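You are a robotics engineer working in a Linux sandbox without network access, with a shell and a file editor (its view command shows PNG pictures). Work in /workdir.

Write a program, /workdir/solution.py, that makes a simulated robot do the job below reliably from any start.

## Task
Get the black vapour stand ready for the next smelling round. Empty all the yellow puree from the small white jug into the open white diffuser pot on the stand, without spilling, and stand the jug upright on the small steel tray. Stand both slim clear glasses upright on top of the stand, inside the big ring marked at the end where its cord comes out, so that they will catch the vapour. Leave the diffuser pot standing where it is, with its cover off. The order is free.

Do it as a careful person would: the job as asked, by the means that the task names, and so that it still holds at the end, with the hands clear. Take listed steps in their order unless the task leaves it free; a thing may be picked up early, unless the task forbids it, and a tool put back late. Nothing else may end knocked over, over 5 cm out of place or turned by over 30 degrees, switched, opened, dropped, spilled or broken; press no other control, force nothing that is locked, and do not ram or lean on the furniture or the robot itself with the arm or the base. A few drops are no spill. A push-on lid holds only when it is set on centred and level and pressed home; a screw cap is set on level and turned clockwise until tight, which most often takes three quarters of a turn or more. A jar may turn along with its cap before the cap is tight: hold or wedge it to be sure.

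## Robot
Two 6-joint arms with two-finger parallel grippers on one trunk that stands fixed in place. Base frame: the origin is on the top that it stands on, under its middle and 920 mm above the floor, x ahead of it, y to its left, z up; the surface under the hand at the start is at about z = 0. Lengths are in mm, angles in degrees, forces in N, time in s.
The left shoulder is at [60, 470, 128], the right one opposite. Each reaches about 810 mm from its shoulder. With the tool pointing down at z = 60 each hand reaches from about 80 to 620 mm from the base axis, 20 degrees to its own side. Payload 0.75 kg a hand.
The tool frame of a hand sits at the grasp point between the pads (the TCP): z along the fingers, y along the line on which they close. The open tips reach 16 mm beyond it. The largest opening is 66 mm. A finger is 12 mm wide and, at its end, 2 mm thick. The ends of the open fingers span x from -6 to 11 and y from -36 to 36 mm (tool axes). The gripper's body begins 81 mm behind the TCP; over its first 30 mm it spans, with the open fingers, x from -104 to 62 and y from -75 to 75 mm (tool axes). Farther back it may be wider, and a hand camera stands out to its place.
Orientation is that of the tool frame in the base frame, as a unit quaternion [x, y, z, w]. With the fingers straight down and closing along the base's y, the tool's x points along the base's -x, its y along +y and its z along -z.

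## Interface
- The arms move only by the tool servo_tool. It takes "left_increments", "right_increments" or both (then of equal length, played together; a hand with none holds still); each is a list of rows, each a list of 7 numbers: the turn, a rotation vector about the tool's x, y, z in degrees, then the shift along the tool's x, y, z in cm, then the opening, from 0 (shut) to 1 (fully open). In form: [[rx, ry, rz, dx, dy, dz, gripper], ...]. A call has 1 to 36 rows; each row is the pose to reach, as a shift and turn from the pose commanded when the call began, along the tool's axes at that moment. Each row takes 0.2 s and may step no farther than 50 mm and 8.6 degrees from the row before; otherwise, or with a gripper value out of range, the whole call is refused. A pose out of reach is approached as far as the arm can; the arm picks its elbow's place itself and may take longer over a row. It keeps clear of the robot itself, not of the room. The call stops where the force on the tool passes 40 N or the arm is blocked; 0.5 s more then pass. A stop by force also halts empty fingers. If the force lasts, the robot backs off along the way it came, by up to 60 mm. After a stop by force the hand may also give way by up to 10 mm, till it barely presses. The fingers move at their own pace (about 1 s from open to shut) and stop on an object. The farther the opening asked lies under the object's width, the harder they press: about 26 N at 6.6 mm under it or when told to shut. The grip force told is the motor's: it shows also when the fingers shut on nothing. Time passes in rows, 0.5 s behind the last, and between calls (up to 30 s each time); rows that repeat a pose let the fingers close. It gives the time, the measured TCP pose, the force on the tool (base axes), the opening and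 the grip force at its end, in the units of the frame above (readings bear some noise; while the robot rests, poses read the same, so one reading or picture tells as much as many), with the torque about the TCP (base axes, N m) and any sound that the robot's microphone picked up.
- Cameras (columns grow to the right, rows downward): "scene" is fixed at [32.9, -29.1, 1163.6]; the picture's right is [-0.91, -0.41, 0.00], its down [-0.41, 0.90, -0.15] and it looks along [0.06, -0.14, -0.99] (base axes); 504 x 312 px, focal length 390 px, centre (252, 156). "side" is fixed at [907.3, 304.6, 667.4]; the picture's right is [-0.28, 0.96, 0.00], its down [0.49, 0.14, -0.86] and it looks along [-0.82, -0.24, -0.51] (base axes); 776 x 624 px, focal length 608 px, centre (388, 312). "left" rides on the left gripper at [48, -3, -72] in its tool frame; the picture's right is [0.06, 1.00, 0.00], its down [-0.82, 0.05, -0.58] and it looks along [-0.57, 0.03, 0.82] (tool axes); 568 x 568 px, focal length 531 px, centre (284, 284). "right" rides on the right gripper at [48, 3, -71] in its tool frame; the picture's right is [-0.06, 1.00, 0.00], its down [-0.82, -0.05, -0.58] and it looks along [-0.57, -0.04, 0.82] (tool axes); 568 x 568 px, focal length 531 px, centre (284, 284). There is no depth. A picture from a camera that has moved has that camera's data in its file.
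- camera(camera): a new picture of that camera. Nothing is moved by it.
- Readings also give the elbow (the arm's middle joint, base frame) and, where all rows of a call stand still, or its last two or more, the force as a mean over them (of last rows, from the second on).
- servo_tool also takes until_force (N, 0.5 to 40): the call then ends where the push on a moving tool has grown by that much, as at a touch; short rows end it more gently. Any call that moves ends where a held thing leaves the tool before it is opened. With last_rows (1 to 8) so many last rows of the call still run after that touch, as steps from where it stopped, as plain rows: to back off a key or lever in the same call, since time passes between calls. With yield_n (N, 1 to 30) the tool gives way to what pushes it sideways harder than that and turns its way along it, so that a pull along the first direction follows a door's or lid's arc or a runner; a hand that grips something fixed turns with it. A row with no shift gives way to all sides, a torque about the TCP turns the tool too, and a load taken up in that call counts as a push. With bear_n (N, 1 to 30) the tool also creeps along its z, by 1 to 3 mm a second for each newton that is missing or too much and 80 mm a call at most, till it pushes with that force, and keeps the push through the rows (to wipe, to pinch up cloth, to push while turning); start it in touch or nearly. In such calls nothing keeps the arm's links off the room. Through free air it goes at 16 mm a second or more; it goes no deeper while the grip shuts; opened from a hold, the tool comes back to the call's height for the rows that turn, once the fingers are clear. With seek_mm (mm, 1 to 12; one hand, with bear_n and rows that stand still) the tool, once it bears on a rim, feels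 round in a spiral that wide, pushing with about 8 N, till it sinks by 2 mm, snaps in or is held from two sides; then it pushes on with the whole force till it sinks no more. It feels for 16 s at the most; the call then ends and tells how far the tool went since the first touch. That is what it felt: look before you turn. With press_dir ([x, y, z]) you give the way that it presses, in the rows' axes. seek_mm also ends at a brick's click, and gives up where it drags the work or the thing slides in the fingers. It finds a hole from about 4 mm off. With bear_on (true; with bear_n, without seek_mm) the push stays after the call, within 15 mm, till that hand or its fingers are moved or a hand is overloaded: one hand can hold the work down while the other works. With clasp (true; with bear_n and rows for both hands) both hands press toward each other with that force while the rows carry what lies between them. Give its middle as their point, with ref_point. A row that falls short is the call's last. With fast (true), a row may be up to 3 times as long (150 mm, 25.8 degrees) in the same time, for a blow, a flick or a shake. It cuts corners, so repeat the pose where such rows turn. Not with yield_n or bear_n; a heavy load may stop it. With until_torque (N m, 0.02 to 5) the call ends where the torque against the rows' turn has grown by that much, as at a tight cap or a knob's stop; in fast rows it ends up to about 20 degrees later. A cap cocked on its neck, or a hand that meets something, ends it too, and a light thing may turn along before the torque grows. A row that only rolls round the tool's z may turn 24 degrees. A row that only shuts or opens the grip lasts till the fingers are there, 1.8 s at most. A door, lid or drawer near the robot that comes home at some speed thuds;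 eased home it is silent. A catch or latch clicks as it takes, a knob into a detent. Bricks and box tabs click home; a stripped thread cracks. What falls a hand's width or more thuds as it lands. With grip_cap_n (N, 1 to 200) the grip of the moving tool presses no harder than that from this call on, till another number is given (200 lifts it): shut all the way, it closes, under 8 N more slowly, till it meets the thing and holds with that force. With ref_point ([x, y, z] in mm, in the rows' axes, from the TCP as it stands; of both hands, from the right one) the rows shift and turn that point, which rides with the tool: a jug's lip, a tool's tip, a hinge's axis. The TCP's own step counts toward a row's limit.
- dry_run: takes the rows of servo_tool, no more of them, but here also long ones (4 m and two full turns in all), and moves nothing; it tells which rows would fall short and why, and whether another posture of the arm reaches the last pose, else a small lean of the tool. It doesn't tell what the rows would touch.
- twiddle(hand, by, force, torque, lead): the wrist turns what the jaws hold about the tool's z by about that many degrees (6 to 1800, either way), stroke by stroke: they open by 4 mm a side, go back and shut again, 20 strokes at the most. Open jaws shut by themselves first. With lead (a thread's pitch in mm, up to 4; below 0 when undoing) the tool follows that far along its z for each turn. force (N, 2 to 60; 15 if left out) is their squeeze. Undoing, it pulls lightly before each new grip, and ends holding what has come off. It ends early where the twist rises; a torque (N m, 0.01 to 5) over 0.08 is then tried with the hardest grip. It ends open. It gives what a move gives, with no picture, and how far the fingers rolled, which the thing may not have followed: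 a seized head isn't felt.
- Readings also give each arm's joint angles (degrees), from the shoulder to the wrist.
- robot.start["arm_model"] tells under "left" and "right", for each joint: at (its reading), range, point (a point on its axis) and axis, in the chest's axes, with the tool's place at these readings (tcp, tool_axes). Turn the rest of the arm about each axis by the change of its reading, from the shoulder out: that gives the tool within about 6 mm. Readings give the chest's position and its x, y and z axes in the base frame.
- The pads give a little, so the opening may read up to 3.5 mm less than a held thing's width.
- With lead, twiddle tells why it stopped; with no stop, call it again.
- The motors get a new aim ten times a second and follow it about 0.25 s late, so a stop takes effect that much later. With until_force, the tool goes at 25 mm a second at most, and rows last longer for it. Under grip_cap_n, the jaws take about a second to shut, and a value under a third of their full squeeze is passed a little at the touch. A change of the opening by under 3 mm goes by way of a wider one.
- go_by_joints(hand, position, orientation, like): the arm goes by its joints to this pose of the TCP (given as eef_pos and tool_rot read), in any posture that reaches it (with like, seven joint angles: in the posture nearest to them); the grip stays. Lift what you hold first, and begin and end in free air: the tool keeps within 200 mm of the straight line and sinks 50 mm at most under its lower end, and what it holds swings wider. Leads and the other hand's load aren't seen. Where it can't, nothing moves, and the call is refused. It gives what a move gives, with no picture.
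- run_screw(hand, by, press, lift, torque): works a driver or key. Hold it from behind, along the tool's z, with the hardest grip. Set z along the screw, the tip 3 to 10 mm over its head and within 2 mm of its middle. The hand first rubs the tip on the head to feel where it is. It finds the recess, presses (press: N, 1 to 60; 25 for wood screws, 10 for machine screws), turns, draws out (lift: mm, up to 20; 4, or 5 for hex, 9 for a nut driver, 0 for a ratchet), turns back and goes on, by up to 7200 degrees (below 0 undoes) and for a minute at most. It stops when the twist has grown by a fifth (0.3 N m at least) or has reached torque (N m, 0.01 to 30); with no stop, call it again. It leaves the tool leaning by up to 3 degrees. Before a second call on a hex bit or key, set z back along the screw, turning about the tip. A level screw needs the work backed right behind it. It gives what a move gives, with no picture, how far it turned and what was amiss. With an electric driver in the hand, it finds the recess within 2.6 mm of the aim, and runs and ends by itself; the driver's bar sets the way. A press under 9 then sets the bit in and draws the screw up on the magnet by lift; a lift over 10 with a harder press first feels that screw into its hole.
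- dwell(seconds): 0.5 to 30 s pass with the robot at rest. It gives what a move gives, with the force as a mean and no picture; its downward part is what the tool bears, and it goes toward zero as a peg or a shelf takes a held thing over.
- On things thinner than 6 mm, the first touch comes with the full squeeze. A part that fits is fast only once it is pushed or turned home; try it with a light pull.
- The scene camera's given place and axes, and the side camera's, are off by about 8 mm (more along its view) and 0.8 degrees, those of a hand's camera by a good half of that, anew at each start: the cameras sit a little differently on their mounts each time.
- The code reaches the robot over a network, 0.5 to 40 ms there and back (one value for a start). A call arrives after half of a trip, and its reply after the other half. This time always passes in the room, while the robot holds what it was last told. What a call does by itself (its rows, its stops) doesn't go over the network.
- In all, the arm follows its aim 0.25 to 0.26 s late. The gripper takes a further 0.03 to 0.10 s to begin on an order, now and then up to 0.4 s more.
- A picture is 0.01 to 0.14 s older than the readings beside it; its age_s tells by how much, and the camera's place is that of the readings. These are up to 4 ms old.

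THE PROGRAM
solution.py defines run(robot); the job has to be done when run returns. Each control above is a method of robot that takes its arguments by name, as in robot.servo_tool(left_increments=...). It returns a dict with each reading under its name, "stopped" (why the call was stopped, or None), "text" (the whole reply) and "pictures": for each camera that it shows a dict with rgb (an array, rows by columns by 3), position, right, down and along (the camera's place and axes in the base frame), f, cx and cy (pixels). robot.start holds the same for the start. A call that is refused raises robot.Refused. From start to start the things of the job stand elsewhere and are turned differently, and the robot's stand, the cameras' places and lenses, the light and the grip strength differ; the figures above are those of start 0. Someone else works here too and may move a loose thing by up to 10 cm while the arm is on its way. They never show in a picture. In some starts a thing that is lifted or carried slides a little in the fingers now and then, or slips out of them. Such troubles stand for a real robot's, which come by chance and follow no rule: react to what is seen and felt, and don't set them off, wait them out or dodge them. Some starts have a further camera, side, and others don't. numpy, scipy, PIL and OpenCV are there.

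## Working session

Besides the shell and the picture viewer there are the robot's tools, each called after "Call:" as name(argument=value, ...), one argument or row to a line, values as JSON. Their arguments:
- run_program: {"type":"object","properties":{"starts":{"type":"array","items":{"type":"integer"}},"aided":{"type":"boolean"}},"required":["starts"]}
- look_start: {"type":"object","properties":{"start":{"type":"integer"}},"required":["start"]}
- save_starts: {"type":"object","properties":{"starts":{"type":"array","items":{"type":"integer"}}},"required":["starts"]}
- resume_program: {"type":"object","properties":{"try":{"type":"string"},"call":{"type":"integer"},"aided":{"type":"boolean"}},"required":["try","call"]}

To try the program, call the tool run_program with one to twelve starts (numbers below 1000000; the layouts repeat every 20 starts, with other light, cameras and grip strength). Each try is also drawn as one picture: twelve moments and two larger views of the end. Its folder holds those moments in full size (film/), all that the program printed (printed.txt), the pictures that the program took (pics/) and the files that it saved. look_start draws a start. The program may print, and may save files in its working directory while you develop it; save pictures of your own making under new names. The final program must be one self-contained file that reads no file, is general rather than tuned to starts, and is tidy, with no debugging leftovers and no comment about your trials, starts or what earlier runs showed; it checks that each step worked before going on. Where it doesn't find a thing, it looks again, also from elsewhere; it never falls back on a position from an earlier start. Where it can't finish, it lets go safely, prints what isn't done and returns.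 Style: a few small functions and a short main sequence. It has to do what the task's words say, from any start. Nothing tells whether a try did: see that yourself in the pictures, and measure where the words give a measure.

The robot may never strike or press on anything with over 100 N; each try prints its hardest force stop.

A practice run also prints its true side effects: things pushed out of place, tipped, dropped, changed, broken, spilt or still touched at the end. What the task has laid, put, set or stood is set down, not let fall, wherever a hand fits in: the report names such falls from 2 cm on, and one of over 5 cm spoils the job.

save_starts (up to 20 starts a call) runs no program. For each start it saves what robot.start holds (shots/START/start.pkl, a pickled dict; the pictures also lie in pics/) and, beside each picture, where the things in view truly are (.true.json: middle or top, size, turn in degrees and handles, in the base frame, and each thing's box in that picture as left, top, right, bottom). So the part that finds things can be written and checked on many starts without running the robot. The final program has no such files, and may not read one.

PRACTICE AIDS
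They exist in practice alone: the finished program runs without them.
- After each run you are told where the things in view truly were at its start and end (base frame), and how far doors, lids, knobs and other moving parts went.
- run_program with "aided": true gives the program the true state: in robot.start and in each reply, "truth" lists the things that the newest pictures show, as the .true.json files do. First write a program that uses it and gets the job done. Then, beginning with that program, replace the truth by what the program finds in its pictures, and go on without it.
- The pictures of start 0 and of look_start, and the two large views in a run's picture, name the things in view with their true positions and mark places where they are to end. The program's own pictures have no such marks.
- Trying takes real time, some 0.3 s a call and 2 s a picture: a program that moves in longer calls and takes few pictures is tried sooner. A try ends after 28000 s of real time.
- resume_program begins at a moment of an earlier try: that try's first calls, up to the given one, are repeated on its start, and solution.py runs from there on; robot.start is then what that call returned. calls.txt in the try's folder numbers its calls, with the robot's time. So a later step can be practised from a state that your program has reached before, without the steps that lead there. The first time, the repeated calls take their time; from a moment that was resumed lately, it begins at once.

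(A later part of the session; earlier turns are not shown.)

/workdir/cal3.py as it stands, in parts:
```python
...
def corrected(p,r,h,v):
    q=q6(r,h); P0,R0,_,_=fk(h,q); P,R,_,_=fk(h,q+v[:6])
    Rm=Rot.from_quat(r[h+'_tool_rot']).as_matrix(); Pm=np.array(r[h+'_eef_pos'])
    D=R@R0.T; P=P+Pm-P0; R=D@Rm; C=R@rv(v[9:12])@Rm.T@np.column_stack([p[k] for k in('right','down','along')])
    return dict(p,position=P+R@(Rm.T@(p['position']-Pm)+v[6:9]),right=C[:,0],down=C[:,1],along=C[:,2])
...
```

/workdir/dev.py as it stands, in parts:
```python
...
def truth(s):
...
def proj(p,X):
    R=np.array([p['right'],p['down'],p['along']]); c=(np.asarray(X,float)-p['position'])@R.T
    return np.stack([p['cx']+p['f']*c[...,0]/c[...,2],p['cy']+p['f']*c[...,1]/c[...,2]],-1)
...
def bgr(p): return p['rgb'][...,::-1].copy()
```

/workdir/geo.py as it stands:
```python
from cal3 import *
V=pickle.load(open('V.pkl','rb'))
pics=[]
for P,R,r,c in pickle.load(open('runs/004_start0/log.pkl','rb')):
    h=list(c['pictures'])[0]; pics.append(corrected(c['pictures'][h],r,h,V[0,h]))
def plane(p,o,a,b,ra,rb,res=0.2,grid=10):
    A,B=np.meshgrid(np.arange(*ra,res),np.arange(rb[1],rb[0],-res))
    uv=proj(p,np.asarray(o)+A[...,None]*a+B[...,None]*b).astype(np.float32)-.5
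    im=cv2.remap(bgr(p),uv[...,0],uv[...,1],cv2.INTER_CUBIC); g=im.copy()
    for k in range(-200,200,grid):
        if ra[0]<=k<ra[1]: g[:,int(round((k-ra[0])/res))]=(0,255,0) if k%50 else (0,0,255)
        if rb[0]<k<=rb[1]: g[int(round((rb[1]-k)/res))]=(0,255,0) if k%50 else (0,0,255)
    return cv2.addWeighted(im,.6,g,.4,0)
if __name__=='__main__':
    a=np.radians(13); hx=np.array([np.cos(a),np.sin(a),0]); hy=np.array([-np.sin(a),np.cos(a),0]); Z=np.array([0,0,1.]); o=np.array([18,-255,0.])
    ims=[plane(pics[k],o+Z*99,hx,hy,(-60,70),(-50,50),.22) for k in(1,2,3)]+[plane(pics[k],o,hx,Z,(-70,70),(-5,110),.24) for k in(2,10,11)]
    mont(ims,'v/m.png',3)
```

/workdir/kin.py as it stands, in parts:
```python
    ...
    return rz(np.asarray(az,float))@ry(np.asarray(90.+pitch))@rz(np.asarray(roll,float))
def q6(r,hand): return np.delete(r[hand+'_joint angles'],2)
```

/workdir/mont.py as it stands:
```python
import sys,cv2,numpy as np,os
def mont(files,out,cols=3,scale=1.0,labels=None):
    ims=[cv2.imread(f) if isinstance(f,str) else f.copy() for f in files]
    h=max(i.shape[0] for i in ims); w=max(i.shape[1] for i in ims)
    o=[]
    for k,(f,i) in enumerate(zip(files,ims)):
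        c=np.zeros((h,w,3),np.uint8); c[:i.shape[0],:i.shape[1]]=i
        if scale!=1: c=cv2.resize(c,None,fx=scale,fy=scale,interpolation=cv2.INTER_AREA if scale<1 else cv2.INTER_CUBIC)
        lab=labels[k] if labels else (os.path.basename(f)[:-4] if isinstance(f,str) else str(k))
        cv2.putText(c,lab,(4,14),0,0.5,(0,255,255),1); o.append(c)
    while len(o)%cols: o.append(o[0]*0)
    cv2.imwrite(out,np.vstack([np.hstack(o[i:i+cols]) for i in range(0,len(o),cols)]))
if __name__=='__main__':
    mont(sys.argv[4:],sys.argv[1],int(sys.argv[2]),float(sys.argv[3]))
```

Call:
run_program(
  starts=[0],
)

```text
start 0: the program ran to its end; ended at 60 s after 55 calls; force stops 0; side effects: none; picture: runs/006_start0/film.png
truly, at the start (base frame, mm): milk jug middle [18.0, -255.0, 50.0], turned 13.0 degrees; mist diffuser middle [252.0, -87.0, 114.0], turned -13.0 degrees; catch tray top [252.0, -296.0, 4.0], turned 154.0 degrees; aroma glass middle [76.0, -63.0, 49.0], turned -143.0 degrees; second vapour ring top [296.0, -77.0, 75.0], turned -90.0 degrees; aroma glass middle [66.0, 105.0, 49.0], turned -176.0 degrees; pencil middle [280.0, 525.0, 4.0], turned -2.0 degrees; judge 3 score sheet middle [321.0, 675.0, 3.0]; judge 3 clipboard middle [330.0, 675.0, 7.0], turned -89.0 degrees; diffuser cover middle [480.0, 230.0, 52.0], turned -90.0 degrees; grinder catch tray middle [252.0, -296.0, 7.0], turned 154.0 degrees; black tasting cup middle [585.0, 406.0, 50.0], turned -90.0 degrees; judge 3 clipboard clip middle [450.0, 677.0, 8.0], turned to 1.2 degrees (shut 0.0, open 34.0); water test tube middle [590.0, 603.0, 54.0], turned -88.0 degrees; water test tube middle [589.0, 631.0, 54.0], turned -88.0 degrees; lime syrup test tube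 middle [613.0, 604.0, 54.0], turned -88.0 degrees
truly, at the end (base frame, mm): milk jug middle [18.0, -255.0, 50.0], turned 13.0 degrees; mist diffuser middle [252.0, -87.0, 114.0], turned -13.0 degrees; catch tray top [252.0, -296.0, 4.0], turned 154.0 degrees; aroma glass middle [76.0, -63.0, 49.0], turned -143.0 degrees; second vapour ring top [296.0, -77.0, 75.0], turned -90.0 degrees; aroma glass middle [66.0, 105.0, 49.0], turned -176.0 degrees; grinder catch tray middle [252.0, -296.0, 7.0], turned 154.0 degrees; black photo camera middle [275.0, -668.0, 56.0], turned -165.0 degrees; black vapour stand middle [296.0, 30.0, 43.0], turned -90.0 degrees; cherry juice test tube middle [587.0, -201.0, 54.0], turned 91.0 degrees; lime syrup test tube middle [587.0, -174.0, 54.0], turned 91.0 degrees; black vapour stand cord middle [456.0, -586.0, -48.0]; lime syrup test tube middle [586.0, -146.0, 54.0], turned 91.0 degrees; pear juice test tube middle [610.0, -201.0, 54.0], turned 91.0 degrees; black tasting cup middle [610.0, -450.0, 50.0], turned -90.0 degrees; water test tube middle [610.0, -173.0, 54.0], turned 91.0 degrees
truly, parts that move: judge 3 clipboard clip turns from 0 (shut) to 34 (open) degrees: 1.2 at the start, 1.2 to 1.2 on the way, 1.2 at the end; second mist switch turns from 0 (shut) to 50 (open) degrees: -0 at the start, -0 to -0 on the way, -0 at the end
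```

```bash
cd /workdir; cat runs/006_start0/printed.txt; cat > geo2.py <<'E'
from geo import *
L=pickle.load(open('runs/006_start0/log.pkl','rb'))
P=[corrected(c['pictures'][h],r,h,V[0,h]) for t,h,r,c in L]
X,Y,Z=np.eye(3)
if __name__=='__main__':
    print([(i,l[0],l[2]['right_grip_width']) for i,l in enumerate(L)])
    ims=[]
    for k,ax in((0,0),(1,1),(2,1),(3,1)):
        p,R,_,_=fk('right',q6(L[k][2],'right')+V[0,'right'][:6])
        im=plane(P[k],p+(R[:,1]*33*np.sign(R[1,1]) if k==0 else 0),R[:,ax],-R[:,2],(-130,110),(-30,240),.5); ims.append(cv2.convertScaleAbs(im,alpha=1.8))
    mont(ims,'v/m.png',4)
    mont([cv2.convertScaleAbs(bgr(P[k]),alpha=1.5) for k in (4,6,7,8,9,12,13,14,15)],'v/m2.png',5,.66)
E
python3 geo2.py
```

```text
[(0, 'y', 66.1), (1, 'x', 66.1), (2, '-x', 66.1), (3, '-x shut', 0.0), (4, 'shut', 0.0), (5, 'g0.15', 9.9), (6, 'g0.3', 20.1), (7, 'g0.5', 32.9), (8, 'g0.75', 49.2), (9, 'g1.0', 66.0), (10, 'pot', 66.0), (11, 'glass', 66.0), (12, 'pole', 66.0), (13, 'pole', 66.0), (14, 'jug', 66.0), (15, 'tray', 66.0)]
```

View /workdir/v/m.png

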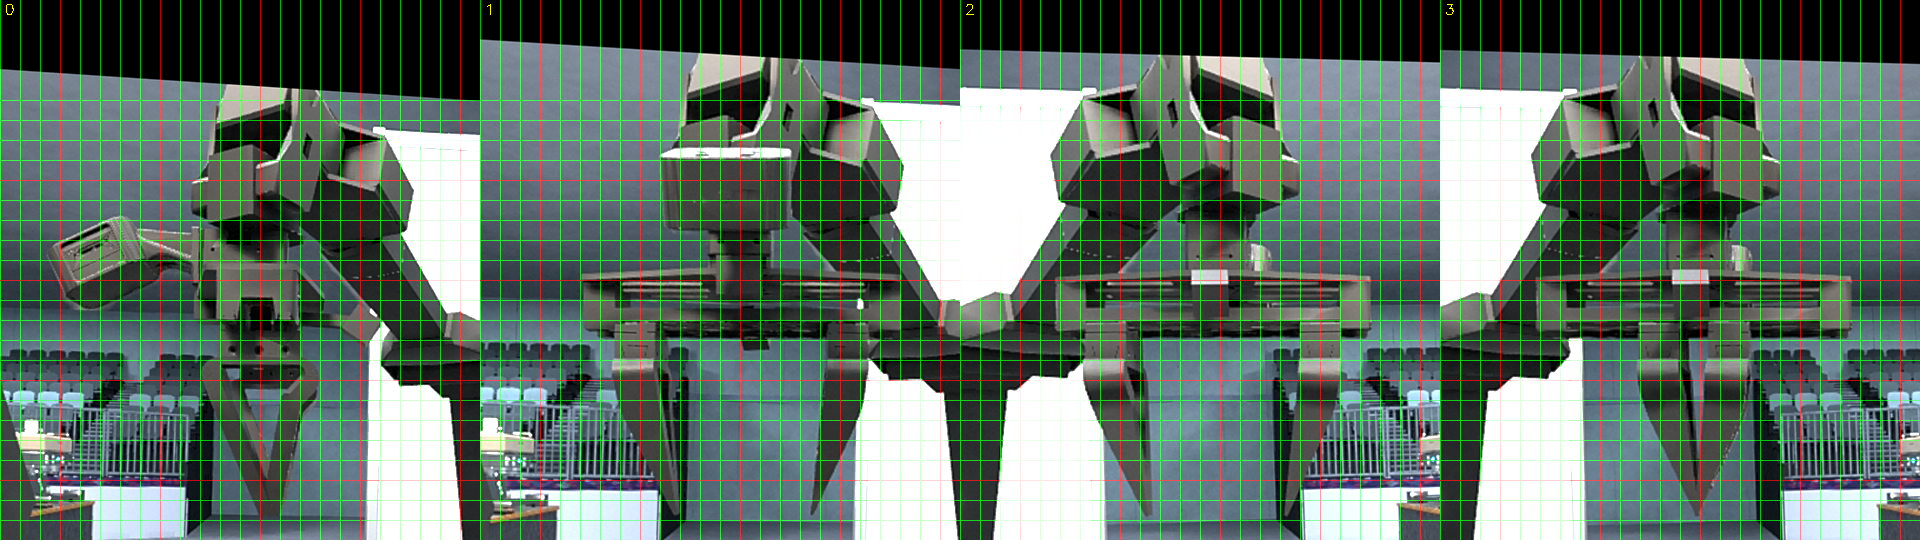

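View /workdir/v/m2.png

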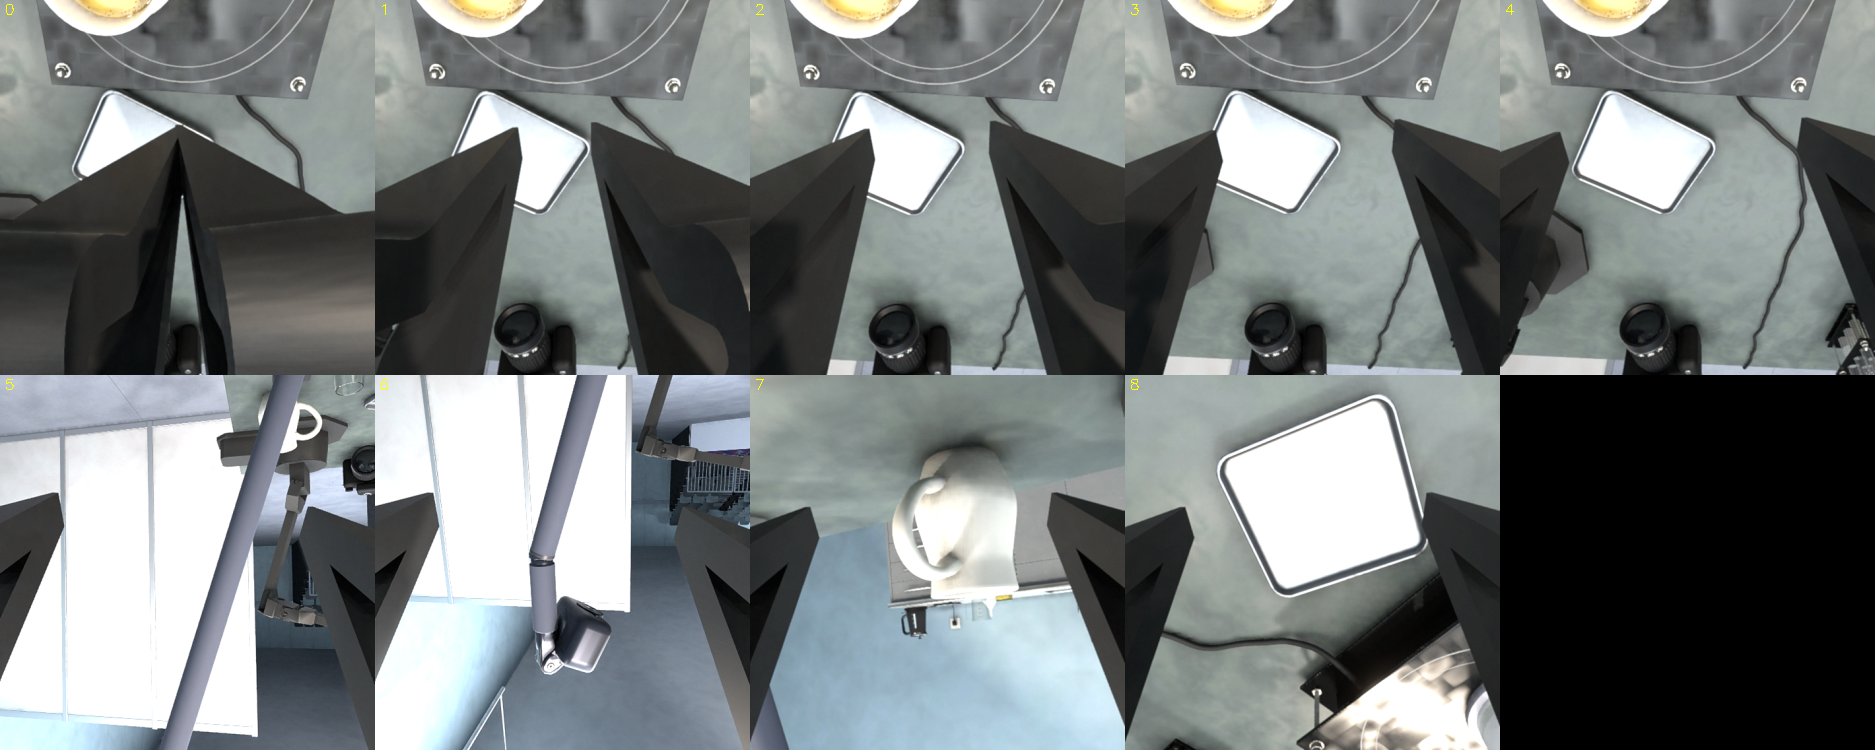

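```bash
cd /workdir; cat > geo3.py <<'E'
from geo2 import *
b=lambda im,a=1.6:cv2.convertScaleAbs(im,alpha=a)
def prof(p,o,*a,**k):
    d=np.array(o)-p['position']; d[2]=0; d/=np.linalg.norm(d); return plane(p,o,np.cross(d,Z),Z,*a,**k)
a=np.radians(154); 
ims=[b(prof(P[11],(66,105,0),(-35,35),(-10,115),.2)),b(plane(pics[7],(76,-63,98),X,Y,(-35,35),(-35,35),.15),2),prof(P[10],(252,-87,0),(-55,55),(60,170),.22),plane(pics[9],(252,-87,153),X,Y,(-50,50),(-50,50),.21)]
ims+=[plane(P[15],(252,-296,14),X*np.cos(a)+Y*np.sin(a),Y*np.cos(a)-X*np.sin(a),(-85,85),(-85,85),.35),plane(P[13],(0,0,0),X,Z,(-300,100),(400,900),.85,50),b(plane(pics[10],(0,0,0),X,Z,(-120,80),(-10,250),.42)),plane(P[12],(0,0,0),X,Z,(-300,100),(100,600),.85,50)]
mont(ims,'v/m.png',4,.95)
print(P[11]['position'],P[10]['position'])
E
python3 geo3.py
```

```text
[ 68.03 302.03  89.18] [263.29 219.19 129.96]
```

View /workdir/v/m.png

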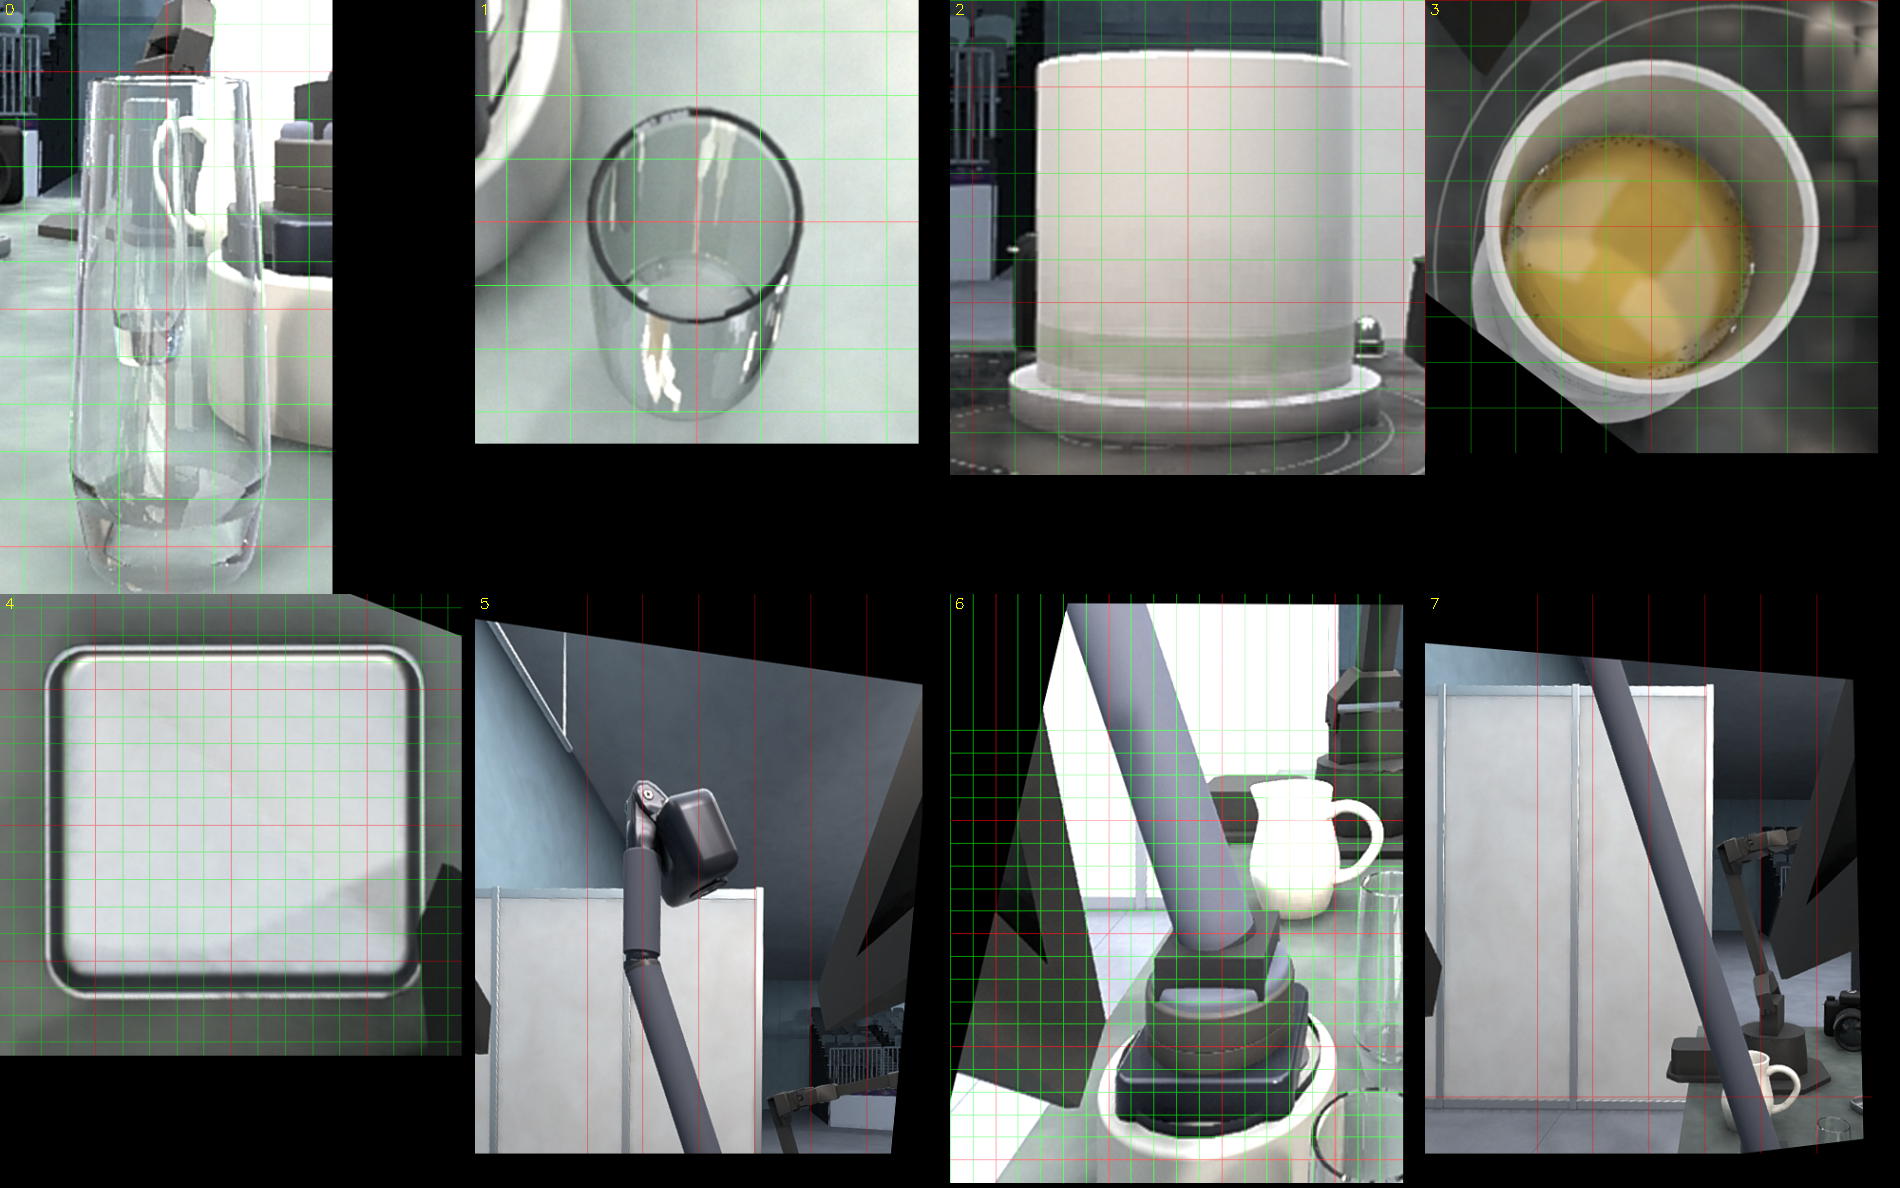

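```bash
cd /workdir; cat > plan.py <<'E'
import numpy as np
from scipy.spatial.transform import Rotation as Rot

SHOULDER = {'left': np.array([60., 470, 128]), 'right': np.array([60., -470, 128])}
SIGN = {'left': -1, 'right': 1}
LOW = np.array([-175., -104, 2, -175, -105, -175])
HIGH = np.array([175., 70, 178, 175, 126, 175])
UPPER, FORE, HAND = np.array([60., 0, 300]), 300., 199.8

def shift(x=0., y=0., z=0.):
    x, y, z = np.broadcast_arrays(x, y, z)
    T = np.tile(np.eye(4), x.shape + (1, 1))
    T[..., :3, 3] = np.stack([x, y, z], -1)
    return T

def turn(axis, degrees):
    a = np.radians(degrees)
    i, j = {'x': (1, 2), 'y': (2, 0), 'z': (0, 1)}[axis]
    T = np.tile(np.eye(4), np.shape(a) + (1, 1))
    T[..., i, i] = T[..., j, j] = np.cos(a)
    T[..., j, i], T[..., i, j] = np.sin(a), -np.sin(a)
    return T

def apply(T, pts):
    return pts @ np.swapaxes(T[..., :3, :3], -1, -2) + T[..., None, :3, 3]
inv=np.linalg.inv
def aim(azimuth, pitch):
    return turn('z', azimuth) @ turn('y', 90. + np.asarray(pitch))

def links(hand, q):
    q, s = np.asarray(q, float), SIGN[hand]
    elbow = shift(*SHOULDER[hand]) @ turn('z', s * q[..., 0]) @ turn('y', q[..., 1]) @ shift(*UPPER) @ turn('y', q[..., 2])
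    tool = elbow @ shift(z=FORE) @ turn('z', s * q[..., 3]) @ turn('y', q[..., 4]) @ turn('z', s * q[..., 5]) @ shift(z=HAND)
    return elbow, tool
def fk(hand,q): return links(hand,q)[1]

def ik(hand, T, flip=1):
    s, upper = SIGN[hand], np.linalg.norm(UPPER)
    w = T[..., :3, 3] - HAND * T[..., :3, 2] - SHOULDER[hand]
    r, d = np.hypot(w[..., 0], w[..., 1]), np.linalg.norm(w, axis=-1)
    kink = np.arctan2(UPPER[0], UPPER[2])
    with np.errstate(invalid='ignore'):
        elbow = np.arccos((d * d - upper ** 2 - FORE ** 2) / (2 * upper * FORE)) + kink
        shoulder = np.arctan2(r, w[..., 2]) - np.arccos((d * d + upper ** 2 - FORE ** 2) / (2 * upper * d)) - kink
    waist = np.arctan2(w[..., 1], w[..., 0])
    M = turn('y', -np.degrees(shoulder + elbow)) @ turn('z', -np.degrees(waist)) @ T
    return np.degrees(np.stack([s * waist, shoulder, elbow, s * np.arctan2(flip * M[..., 1, 2], flip * M[..., 0, 2]),
                                flip * np.arccos(np.clip(M[..., 2, 2], -1, 1)),
                                s * np.arctan2(flip * M[..., 2, 1], -flip * M[..., 2, 0])], -1))

def hand_balls(gap):
    g = gap / 2
    balls = [(-80, 0, -108, 33), (-45, 0, -115, 20), (48, 0, -77, 16), (0, 0, -130, 36), (0, 0, -165, 38), (0, 0, -200, 38)]
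    for s in (-1, 1):
        balls += [(2, s * (g + 2), 9, 8), (1, s * (g + 5), -10, 13)]
        for t in (-1, 1):
            balls += [(10 * t, s * (g + 10), -33, 14), (14 * t, s * (g + 13), -58, 17), (12 * t, s * 60, -92, 25), (12 * t, s * 20, -92, 25)]
    return np.array(balls, float)

def to_prism(p, pose, half, radius, top):
    local = np.abs(apply(inv(pose), p)[..., :2]) - half
    side = np.linalg.norm(np.maximum(local, 0), axis=-1) + np.minimum(local.max(-1), 0) - radius
    above = p[..., 2] - top
    return np.hypot(np.maximum(side, 0), np.maximum(above, 0)) + np.minimum(np.maximum(side, above), 0)

def to_rod(p, a, b, radius):
    a, ab = np.asarray(a, float)[..., None, :], np.subtract(b, a)[..., None, :]
    t = np.clip(((p - a) * ab).sum(-1) / (ab * ab).sum(-1), 0, 1)
    return np.linalg.norm(p - a - t[..., None] * ab, axis=-1) - radius

SHAPES = {'stand': [((0, 0), (216, 110), 0, 78), ((0,-112),(110,0),12,45)]+[((u,v),(0,0),8,88) for u in(-204,12,204) for v in(-99,99)],
          'pot': [((0, 0), (0, 0), 37, 153),((0, 0), (0, 0), 42, 84)], 'tray': [((0, 0), (58, 53), 12, 14)],
          'jug': [((0, 0), (0, 0), 39, 100), ((-55, 0), (17, 0), 7, 93)], 'glass': [((0, 0), (0, 0), 20, 98)]}
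def clearance(hand, q, things, gap=66, load=None, other=None):
    elbow, tool = links(hand, np.nan_to_num(q))
    balls = hand_balls(gap) if load is None else np.vstack([hand_balls(gap), load])
    tip = apply(tool, balls[:, :3])
    fore = apply(elbow, np.outer([0, 60, 120, 180, 240], [0, 0, 1]))
    p, r = np.concatenate([tip, fore], -2), np.r_[balls[:, 3], [35] * 5]
    d = [p[..., 2], to_prism(p, np.eye(4), 0, 52, 48), to_prism(p, np.eye(4), 0, 36, 110), to_rod(p, (0, 0, 90), (-150, 0, 570), 19),
         to_rod(p, (-110, -40, 670), (-110, 40, 670), 75)]
    for s in SHOULDER.values():
        d += [to_prism(p, shift(*s), 0, 68, 150), to_prism(p, shift(*s), 0, 108, 22), to_prism(p, shift(s[0] - 130, s[1]), (55, 40), 0, 65)]
    for name, pose in things.items():
        d += [to_prism(p, pose @ shift(*at), half, radius, top) for at, half, radius, top in SHAPES[name.rstrip('12')]]
    local = apply(inv(things['stand']), p)
    inside = np.minimum(np.minimum(135 - local[..., 1], 600 - local[..., 0]), local[..., 0] + 330)
    d.append(np.maximum(inside, p[..., 2] - 125))
    room = (np.min(d, 0) - r).min(-1)
    near = balls[:, 2] > -150
    e = elbow[..., :3, 3]
    own = np.minimum(to_rod(tip[..., near, :], SHOULDER[hand], e, 32), to_rod(tip[..., near, :], e, e + 230 * elbow[..., :3, 2], 22))
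    room = np.minimum(room, (own - balls[near, 3]).min(-1) + 5)
    slack = np.minimum(np.minimum(q - LOW, HIGH - q).min(-1) - 3, q[..., 2] - 22)
    return np.nan_to_num(np.minimum(room, 3 * slack), nan=-999)
JUG_BALLS = np.array([(0, 0, 37, 39), (0, 0, 72, 33), (28, 0, 88, 13), (-52, 0, 55, 28)], float)
LIP=(39.,0,98)
def held(G,balls):
    return np.c_[apply(inv(G),balls[:,:3]),balls[:,3]]
def side_grip(side,pitch): return shift(-72.5,0,63)@aim(90*side,pitch)@shift(-2,0,-2)
def pour_poses(pot,az,tilts):
    h=np.interp(tilts,[0,45,70,140],[115,55,22,18]); back=np.interp(tilts,[0,70,100,140],[30,12,8,0])
    return pot@turn('z',np.asarray(az,float))[...,None,:,:]@shift(-back,0,78+h)@turn('y',np.asarray(tilts,float))@shift(*-np.array(LIP))
def best(hand,T,things,**k):
    q=np.stack([ik(hand,T,f) for f in(1,-1)]); c=clearance(hand,q,things,**k).min(-1)
    jump=np.nan_to_num(np.abs(np.diff(q,axis=-2)).max((-1,-2)),nan=999)
    return q,np.where(jump<45,c,-999)
E
cat > lay.py <<'E'
from plan import *
from dev import truth
def layout(s):
    t=truth(s); o={}
    g=lambda n:t[n][0]
    j=g('milk jug'); o['jug']=shift(*j['centre'][:2])@turn('z',j['yaw']+180.)@shift(20.)
    o['pot']=shift(*g('mist diffuser')['centre'][:2],75); r=g('second vapour ring')
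    o['stand']=shift(*r['top'][:2])@turn('z',r['yaw'])@shift(-107.)
    o['tray']=shift(*g('catch tray')['top'][:2])@turn('z',g('catch tray')['yaw'])
    for i,x in enumerate(t['aroma glass']): o['glass%d'%(i+1)]=shift(*x['centre'][:2])
    return o
if __name__=='__main__':
  import time
  for s in range(20):
    o=layout(s); hand='left' if s==7 else 'right'; rest={k:v for k,v in o.items() if k!='jug'}; out=[]; t0=time.time()
    for side in(1,-1):
      for p in(20,30,40):
        G=side_grip(side,p); T=o['jug']@G
        path=np.array([T@shift(z=-60.),T@shift(z=-30.),T]+[shift(z=float(z))@T for z in(30,60,90)])
        q,c=best(hand,path,rest,gap=30); pick=c.max()
        az=np.arange(0,360,10); q,c=best(hand,pour_poses(o['pot'],az,np.arange(30,136,15))@G,{k:v for k,v in rest.items() if k!='pot'},gap=10,load=held(G,JUG_BALLS))
        c=np.where(np.abs(q[...,4]).min(-1)>15,c,-999); n=(c.max(0)>10).sum()
        T=o['tray']@turn('z',az*1.)@shift(z=4.)@G
        path=np.stack([shift(z=float(z))@T for z in(90,60,30,0)]+[T@shift(z=-30.),T@shift(z=-60.)],1)
        q,c=best(hand,path,rest,gap=30); out.append('%4.0f/%2d/%2d'%(max(pick,-99),n,(c.max(0)>15).sum()))
    print('%2d'%s,' '.join(out),'%.1f'%(time.time()-t0))
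E
OMP_NUM_THREADS=1 python3 lay.py
```

```text
 0  -24/13/ 1   -9/10/ 7   -3/ 8/ 9  -45/12/ 3  -22/10/ 8    2/ 8/11 0.8
 1   31/12/ 9   47/10/12   51/ 9/14   28/13/ 0   34/ 9/ 2   39/10/11 1.0
 2   31/ 6/ 6   40/ 4/15   44/ 5/16   31/ 6/ 6   39/ 4/16   43/ 4/15 1.3
 3  -34/10/ 5  -99/ 9/ 8  -99/ 8/18  -39/11/ 8  -25/ 8/10  -18/ 6/16 1.3
 4   31/ 8/ 6   33/ 6/14   33/ 6/14  -82/ 8/ 8  -46/ 7/16  -41/ 5/16 1.0
 5   14/ 2/ 6   33/ 3/ 9   51/ 3/20    3/ 2/ 7   14/ 3/ 8   24/ 3/12 0.8
 6   17/12/ 3   29/11/ 9   35/10/16   13/12/ 5   10/10/11    8/ 9/16 0.9
 7    2/ 6/ 2    1/ 6/ 3    6/ 6/ 9  -25/ 8/ 2  -18/ 5/ 2   -6/ 3/ 6 0.9
 8  -20/ 2/ 6  -12/ 3/15    4/ 3/16    1/ 2/ 6   10/ 4/15   21/ 3/15 1.2
 9   -5/ 7/ 4   20/ 5/ 5   29/ 5/19   -7/ 7/ 7   -7/ 6/ 9   -7/ 5/13 0.9
10  -99/ 9/ 4  -99/ 7/14   -7/ 7/15  -21/11/ 7  -13/ 7/16  -12/ 7/15 0.9
11    9/ 5/ 6   29/ 4/14   34/ 4/18   31/ 4/ 6   47/ 5/14   51/ 5/19 0.8
12  -31/ 4/ 7  -22/ 4/14   -5/ 4/18   17/ 4/ 6   33/ 4/ 8   49/ 4/11 1.1
13  -22/13/ 5  -16/10/ 5  -15/ 8/ 5  -67/12/ 1  -99/10/ 3  -39/ 8/ 4 0.9
14   31/11/ 5   47/ 9/11   51/ 9/19   22/11/ 6   30/10/12   35/ 9/17 1.1
15   16/ 7/ 4   31/ 5/10   36/ 5/21   31/ 6/ 6   47/ 4/ 9   51/ 5/17 1.1
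16  -83/ 2/ 7  -46/ 3/15  -12/ 0/16   -9/ 1/ 6   31/ 2/14   40/ 0/14 1.1
17  -20/ 4/ 5   14/ 4/10   33/ 4/11  -40/ 3/ 7  -34/ 4/12  -21/ 4/14 0.9
18   17/ 8/10   33/ 5/14   51/ 6/15  -35/ 8/ 6  -31/ 6/ 7  -36/ 5/ 9 0.8
19   31/ 5/ 4   46/ 4/ 7   50/ 5/21    7/ 4/ 5   12/ 5/ 6   20/ 5/13 0.8
```

```bash
cd /workdir; cat > mot.py <<'E'
from plan import *
class Arm:
    def __init__(s,robot,hand,offs):
        s.robot,s.hand,s.offs,s.r,s.grip=robot,hand,np.array(offs),robot.start,1.0
        s.cmd=fk(hand,s.motor())
    def motor(s): return np.delete(s.r[s.hand+'_joint angles'],2)
    def q(s): return s.motor()+s.offs
    def pose(s): return fk(s.hand,s.q())
    def travel(s,q):
        m=q-s.offs; T=fk(s.hand,m)
        s.r=s.robot.go_by_joints(hand=s.hand,position=T[:3,3].tolist(),orientation=Rot.from_matrix(T[:3,:3]).as_quat().tolist(),like=np.insert(m,2,0).tolist()); s.cmd=T
    def rows(s,Ts,**k):
        for i in range(0,len(Ts),36):
            D=inv(s.cmd)@Ts[i:i+36]
            rows=np.c_[np.degrees(Rot.from_matrix(D[:,:3,:3]).as_rotvec()),D[:,:3,3]/10,np.full(len(D),s.grip)]
            s.r=s.robot.servo_tool(**{s.hand+'_increments':rows.tolist()},**k); s.cmd=Ts[i:i+36][-1]
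            if s.r['stopped']: print('STOP',s.r['stopped']); break
    def nominal(s,Ts): return fk(s.hand,ik(s.hand,Ts,np.sign(s.q()[4]))-s.offs)
    def glide(s,Ts,**k): s.rows(s.nominal(Ts),**k)
    def settle(s,T,tol=1.5,n=4):
        goal=s.nominal(T)
        for i in range(n):
            e=goal@inv(fk(s.hand,s.motor())); err=np.linalg.norm(goal[:3,3]-fk(s.hand,s.motor())[:3,3])
            print('   settle',round(err,1),np.degrees(Rot.from_matrix(e[:3,:3]).magnitude()).round(1),end='')
            if err<tol: break
            s.rows((e@goal)[None].repeat(2,0)); s.cmd=goal
        print()
    def jaws(s,g,n=2,**k): s.grip=g; s.rows(s.cmd[None].repeat(n,0),**k)
def line(A,B,mm=12,deg=5):
    r=Rot.from_matrix(A[:3,:3].T@B[:3,:3]).as_rotvec(); d=B[:3,3]-A[:3,3]
    n=int(max(np.linalg.norm(d)/mm,np.degrees(np.linalg.norm(r))/deg))+1; t=np.arange(1,n+1)/n
    T=shift(*(A[:3,3]+t[:,None]*d).T); T[:,:3,:3]=A[:3,:3]@Rot.from_rotvec(t[:,None]*r).as_matrix(); return T
E
cat > solution.py <<'E'
import sys,pickle; sys.path.insert(0,'/workdir')
from mot import *
from lay import layout
np.set_printoptions(precision=1,suppress=True,linewidth=200)
def run(robot):
    s=1; V=pickle.load(open('/workdir/V.pkl','rb')); o=layout(s); h='right'; a=Arm(robot,h,V[s,h][:6]); rest={k:v for k,v in o.items() if k!='jug'}; log=[]
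    def tell(tag,cams=()):
        for c in cams: p=robot.camera(camera=c); log.append((tag,c,a.r,p))
        t=[t for t in a.r['truth'] if t['name']=='milk jug']
        J=a.pose()@inv(G)
        print(tag,'t',a.r['time'],'w',a.r[h+'_grip_width'],a.r[h+'_grasp_force'],'F',a.r[h+'_wrist_force'],'est',apply(J,np.array([[-20,0,50.]]))[0],np.degrees(np.arccos(J[2,2])).round(1),[{k:v for k,v in x.items() if k not in('name','size','box')} for x in t],[l for l in a.r['text'].split('\n') if 'sound' in l or 'hear' in l])
    G=side_grip(1,30); T=o['jug']@G
    path=np.array([shift(z=120.)@T@shift(z=-70.),T@shift(z=-70.),T]); q,c=best(h,path,rest,gap=30); print(q,c); q=q[0]
    a.travel(q[0]); a.travel(q[1]); a.settle(path[1]); tell('pre',['right']); a.jaws(0.5)
    a.glide(line(path[1],T@shift(z=-25.))); a.settle(T@shift(z=-25.)); tell('near',['right']); a.glide(line(T@shift(z=-25.),T,6)); a.settle(T); tell('at',['right','side'])
    a.jaws(0,5); tell('shut',['right'])
    a.glide(line(T,shift(z=30.)@T,6)); tell('lift',['right','side']); a.r=robot.dwell(seconds=3); tell('dwell')
    a.glide(line(shift(z=30.)@T,shift(z=150.)@T)); tell('lift2')
    az=np.arange(0,360,10); tilts=np.arange(0,136,5); P=pour_poses(o['pot'],az,tilts)@G
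    q,c=best(h,P,{k:v for k,v in rest.items() if k!='pot'},gap=10,load=held(G,JUG_BALLS)); c=np.where(np.abs(q[...,4]).min(-1)>15,c,-999)
    k=c[0].argmax(); print(az[k],c[0,k],q[0,k][::9],a.q()); P=P[k]; q0=q[0,k,0]
    a.travel(ik(h,shift(z=40.)@P[0])); a.glide(line(shift(z=40.)@P[0],P[0])); a.settle(P[0]); tell('over',['right','side','scene'])
    for i in range(0,27,3):
        a.glide(P[i+1:i+4]); a.settle(P[i+3],3,2); tell('tilt %d'%tilts[i+3],['right','side','scene'] if i>=12 else [])
    for i in range(3): a.r=robot.dwell(seconds=3); tell('dwell',['side'])
    a.glide(P[::-1]); tell('back',['side','scene'])
    pickle.dump(log,open('log.pkl','wb'))
E
```

```text
(no output)
```

Call:
run_program(
  starts=[1],
  aided=true,
)

```text
start 1: the program ran to its end; ended at 58 s after 64 calls; force stops 0; side effects: milk jug is still touched; picture: runs/007_start1/film.png
truly, at the start (base frame, mm): milk jug middle [-6.0, -165.0, 50.0], turned -90.0 degrees; mist diffuser middle [259.0, -14.0, 114.0], turned -148.0 degrees; catch tray top [209.0, -333.0, 4.0], turned 2.0 degrees; aroma glass middle [73.0, 90.0, 49.0], turned -7.0 degrees; second vapour ring top [296.0, 23.0, 75.0], turned -90.0 degrees; aroma glass middle [59.0, 186.0, 49.0], turned -73.0 degrees; diffuser cover middle [480.0, 330.0, 52.0], turned -90.0 degrees; pencil middle [280.0, 625.0, 4.0], turned -2.0 degrees; black tasting cup middle [585.0, 506.0, 50.0], turned -90.0 degrees; grinder catch tray middle [209.0, -333.0, 7.0], turned 2.0 degrees; pear juice test tube middle [592.0, 387.0, 54.0], turned -92.0 degrees; water test tube middle [591.0, 359.0, 54.0], turned -92.0 degrees; water test tube middle [590.0, 332.0, 54.0], turned -92.0 degrees; cherry juice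 test tube middle [615.0, 386.0, 54.0], turned -92.0 degrees; lime syrup test tube middle [614.0, 358.0, 54.0], turned -92.0 degrees; lime syrup test tube middle [613.0, 331.0, 54.0], turned -92.0 degrees
truly, at the end (base frame, mm): milk jug middle [186.0, -59.0, 210.0], turned -151.0 degrees; mist diffuser middle [259.0, -14.0, 114.0], turned -148.0 degrees; catch tray top [209.0, -333.0, 4.0], turned 2.0 degrees; aroma glass middle [73.0, 90.0, 49.0], turned -7.0 degrees; second vapour ring top [296.0, 23.0, 75.0], turned -90.0 degrees; aroma glass middle [59.0, 186.0, 49.0], turned -73.0 degrees; black vapour stand middle [296.0, 130.0, 43.0], turned -90.0 degrees; grinder catch tray middle [209.0, -333.0, 7.0], turned 2.0 degrees; diffuser cover middle [480.0, 330.0, 52.0], turned -90.0 degrees; pencil middle [280.0, 625.0, 4.0], turned -2.0 degrees; black tasting cup middle [585.0, 506.0, 50.0], turned -90.0 degrees; pear juice test tube middle [592.0, 387.0, 54.0], turned -92.0 degrees; water test tube middle [591.0, 359.0, 54.0], turned -92.0 degrees; water test tube middle [590.0, 332.0, 54.0], turned -92.0 degrees; cherry juice test tube middle [615.0, 386.0, 54.0], turned -92.0 degrees; lime syrup test tube middle [614.0, 358.0, 54.0], turned -92.0 degrees
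 34, 'foot_top_z': [136.0, 289.0], 'handles': [[139.0, -86.0, 253.0]]}] []
   settle 0.7 0.4
tilt 45 t 33.8 w 10.5 33.3 F [-10.3, -10.0, -7.3] est [177.7 -61.4 215.3] 44.8 [{'centre': [174.0, -67.0, 214.0], 'yaw': -151.0, 'tilt': 49, 'foot_top_z': [135.0, 293.0], 'handles': [[152.0, -78.0, 263.0]]}] []
   settle 2.8 0.5
tilt 60 t 34.9 w 10.5 33.3 F [-11.1, -11.3, -6.4] est [186.2 -56.  212.9] 59.9 [{'centre': [183.0, -62.0, 214.0], 'yaw': -152.0, 'tilt': 64, 'foot_top_z': [138.0, 289.0], 'handles': [[172.0, -66.0, 267.0]]}] []
   settle 2.5 0.4
tilt 75 t 36.0 w 10.5 32.9 F [-12.4, -12.0, -5.8] est [197.3 -50.  217.1] 74.7 [{'centre': [194.0, -56.0, 219.0], 'yaw': -156.0, 'tilt': 79, 'foot_top_z': [151.0, 287.0], 'handles': [[195.0, -53.0, 274.0]]}] []
   settle 2.2 0.2
tilt 90 t 37.2 w 10.5 33.0 F [-13.0, -12.2, -5.1] est [210.5 -41.3 231.7] 90.0 [{'centre': [207.0, -47.0, 235.0], 'yaw': 48.0, 'tilt': 94, 'foot_top_z': [174.0, 296.0], 'handles': [[221.0, -36.0, 287.0]]}] []
   settle 2.9 0.4
tilt 105 t 38.4 w 10.2 32.8 F [-15.1, -14.0, -4.1] est [227.8 -31.  241.4] 104.8 [{'centre': [225.0, -35.0, 245.0], 'yaw': 33.0, 'tilt': 108, 'foot_top_z': [175.0, 316.0], 'handles': [[250.0, -18.0, 292.0]]}] []
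   settle 1.5 0.6
tilt 120 t 39.6 w 10.2 33.2 F [-15.2, -15.5, -2.7] est [244.7 -21.  246.5] 119.8 [{'centre': [243.0, -25.0, 251.0], 'yaw': 32.0, 'tilt': 123, 'foot_top_z': [174.0, 328.0], 'handles': [[277.0, -2.0, 289.0]]}] []
   settle 2.8 0.6
tilt 135 t 40.8 w 10.2 33.4 F [-17.1, -16.4, -1.0] est [265.6  -8.6 245.2] 134.8 [{'centre': [265.0, -12.0, 251.0], 'yaw': 32.0, 'tilt': 138, 'foot_top_z': [173.0, 329.0], 'handles': [[306.0, 15.0, 276.0]]}] []
dwell t 44.4 w 10.2 33.2 F [-13.6, -12.0, -1.2] est [267.   -8.6 245.5] 134.8 [{'centre': [266.0, -12.0, 251.0], 'yaw': 32.0, 'tilt': 138, 'foot_top_z': [173.0, 329.0], 'handles': [[307.0, 15.0, 276.0]]}] []
dwell t 47.9 w 10.2 33.3 F [-7.4, -7.1, -0.4] est [267.4  -8.1 245. ] 134.8 [{'centre': [266.0, -11.0, 251.0], 'yaw': 32.0, 'tilt': 138, 'foot_top_z': [173.0, 329.0], 'handles': [[307.0, 15.0, 276.0]]}] []
dwell t 51.4 w 10.2 33.1 F [-5.8, -5.9, -0.4] est [267.4  -8.1 245. ] 134.8 [{'centre': [267.0, -11.0, 250.0], 'yaw': 32.0, 'tilt': 138, 'foot_top_z': [172.0, 329.0], 'handles': [[308.0, 16.0, 276.0]]}] []
back t 57.6 w 10.2 32.6 F [10.2, 11.2, 0.4] est [187.1 -55.  214.3] 1.6 [{'centre': [186.0, -59.0, 210.0], 'yaw': -151.0, 'tilt': 8, 'foot_top_z': [151.0, 269.0], 'handles': [[140.0, -83.0, 229.0]]}] []
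```

```bash
cd /workdir; head -32 runs/007_start1/printed.txt | cut -c1-260; python3 - <<'E'
from dev import *
L=pickle.load(open('runs/007_start1/log.pkl','rb'))
a=[(t,c['pictures'][k]) for t,k,r,c in L if k=='right']
mont([bgr(p) for t,p in a],'v/m.png',6,.55,[t for t,p in a])
ims=[];lab=[]
for t,k,r,c in L:
    if k=='side':
        p=c['pictures'][k]; u=proj(p,(230,-30,190) if t not in('at','lift') else (0,-190,70)).astype(int); ims.append(bgr(p)[u[1]-75:u[1]+75,u[0]-75:u[0]+75]); lab.append(t)
mont(ims,'v/m2.png',6,2,lab)
E
```

```text
[[[  56.3   -6.6  118.5   48.2  105.  -127. ]
  [  56.3    7.2  129.3   46.1   88.2 -145. ]
  [  66.9    9.2  136.9   54.8   77.  -148.2]]

 [[  56.3   -6.6  118.5 -131.8 -105.    53. ]
  [  56.3    7.2  129.3 -133.9  -88.2   35. ]
  [  66.9    9.2  136.9 -125.2  -77.    31.8]]] [32.1 -8.9]
   settle 2.4 0.2   settle 2.0 0.2   settle 2.2 0.3   settle 2.6 0.5
pre t 7.6 w 65.8 0.1 F [-5.1, -6.7, -2.7] est [  52.5 -167.2   84. ] 0.8 [{'centre': [-6.0, -165.0, 50.0], 'yaw': -90.0, 'tilt': 0, 'foot_top_z': [0.0, 100.0], 'handles': [[-6.0, -218.0, 64.0]]}] []
   settle 5.5 0.3   settle 1.1 0.3
near t 11.2 w 33.0 0.1 F [3.7, 5.0, 6.7] est [  14.5 -165.2   62.5] 0.2 [{'centre': [-6.0, -165.0, 50.0], 'yaw': -90.0, 'tilt': 0, 'foot_top_z': [0.0, 100.0], 'handles': [[-6.0, -218.0, 64.0]]}] []
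   settle 1.5 0.1
at t 12.7 w 33.0 0.1 F [3.7, 4.4, 6.4] est [  -7.6 -164.6   50.1] 0.1 [{'centre': [-6.0, -165.0, 50.0], 'yaw': -90.0, 'tilt': 0, 'foot_top_z': [0.0, 100.0], 'handles': [[-6.0, -218.0, 64.0]]}] []
shut t 14.7 w 11.3 33.2 F [3.9, 2.1, 5.2] est [  -8.3 -164.4   50.1] 0.2 [{'centre': [-7.0, -170.0, 50.0], 'yaw': -92.0, 'tilt': 1, 'foot_top_z': [0.0, 101.0], 'handles': [[-9.0, -223.0, 64.0]]}] []
lift t 16.4 w 10.6 33.7 F [-1.9, -3.0, -12.3] est [ -10.  -170.2   68.5] 2.4 [{'centre': [-9.0, -176.0, 66.0], 'yaw': -91.0, 'tilt': 7, 'foot_top_z': [8.0, 124.0], 'handles': [[-11.0, -228.0, 85.0]]}] []
dwell t 20.0 w 10.6 32.8 F [0.0, -0.6, -10.3] est [  -9.7 -169.2   69.8] 2.2 [{'centre': [-8.0, -175.0, 67.0], 'yaw': -91.0, 'tilt': 7, 'foot_top_z': [9.0, 125.0], 'handles': [[-10.0, -227.0, 85.0]]}] []
lift2 t 22.7 w 10.6 32.9 F [-0.2, -0.7, -12.4] est [  -7.8 -166.9  185.5] 2.6 [{'centre': [-6.0, -173.0, 183.0], 'yaw': -91.0, 'tilt': 7, 'foot_top_z': [124.0, 241.0], 'handles': [[-9.0, -225.0, 202.0]]}] []
30 27.77144503722846 [[ 55.2 -10.8 120.   65.8  59.2 -95.5]
 [ 49.1   4.7 102.2  69.3  86.9 -57.8]
 [ 44.9  26.3  80.1  85.6 104.5 -17. ]
 [ 43.   45.2  63.2 107.4 104.7  26.5]] [  67.3   -9.9  126.    53.    95.9 -121.5]
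   settle 3.3 1.2   settle 3.7 0.2   settle 3.7 0.5   settle 3.6 0.6
over t 29.4 w 10.5 32.7 F [-0.1, -1.3, -9.7] est [180.9 -59.  215.7] 0.7 [{'centre': [180.0, -64.0, 212.0], 'yaw': -151.0, 'tilt': 7, 'foot_top_z': [154.0, 270.0], 'handles': [[134.0, -88.0, 230.0]]}] []
   settle 6.1 1.2   settle 1.4 0.6
tilt 15 t 31.5 w 10.5 33.3 F [-9.0, -10.9, -7.2] est [175.9 -62.7 215.6] 15.5 [{'centre': [174.0, -68.0, 212.0], 'yaw': -151.0, 'tilt': 20, 'foot_top_z': [143.0, 282.0], 'handles': [[134.0, -89.0, 242.0]]}] []
   settle 1.7 0.3
tilt 30 t 32.6 w 10.5 32.6 F [-10.2, -10.2, -7.6] est [175.  -63.4 214.5] 30.0 [{'centre': [172.0, -69.0, 212.0], 'yaw': -151.0, 'tilt': 34, 'foot_top_z': [136.0, 289.0], 'handles': [[139.0, -86.0, 253.0]]}] []
   settle 0.7 0.4
tilt 45 t 33.8 w 10.5 33.3 F [-10.3, -10.0, -7.3] est [177.7 -61.4 215.3] 44.8 [{'centre': [174.0, -67.0, 214.0], 'yaw': -151.0, 'tilt': 49, 'foot_top_z': [135.0, 293.0], 'handles': [[152.0, -78.0, 263.0]]}] []
   settle 2.8 0.5
tilt 60 t 34.9 w 10.5 33.3 F [-11.1, -11.3, -6.4] est [186.2 -56.  212.9] 59.9 [{'centre': [183.0, -62.0, 214.0], 'yaw': -152.0, 'tilt': 64, 'foot_top_z': [138.0, 289.0], 'handles': [[172.0, -66.0, 267.0]]}] []
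   settle 2.5 0.4
```

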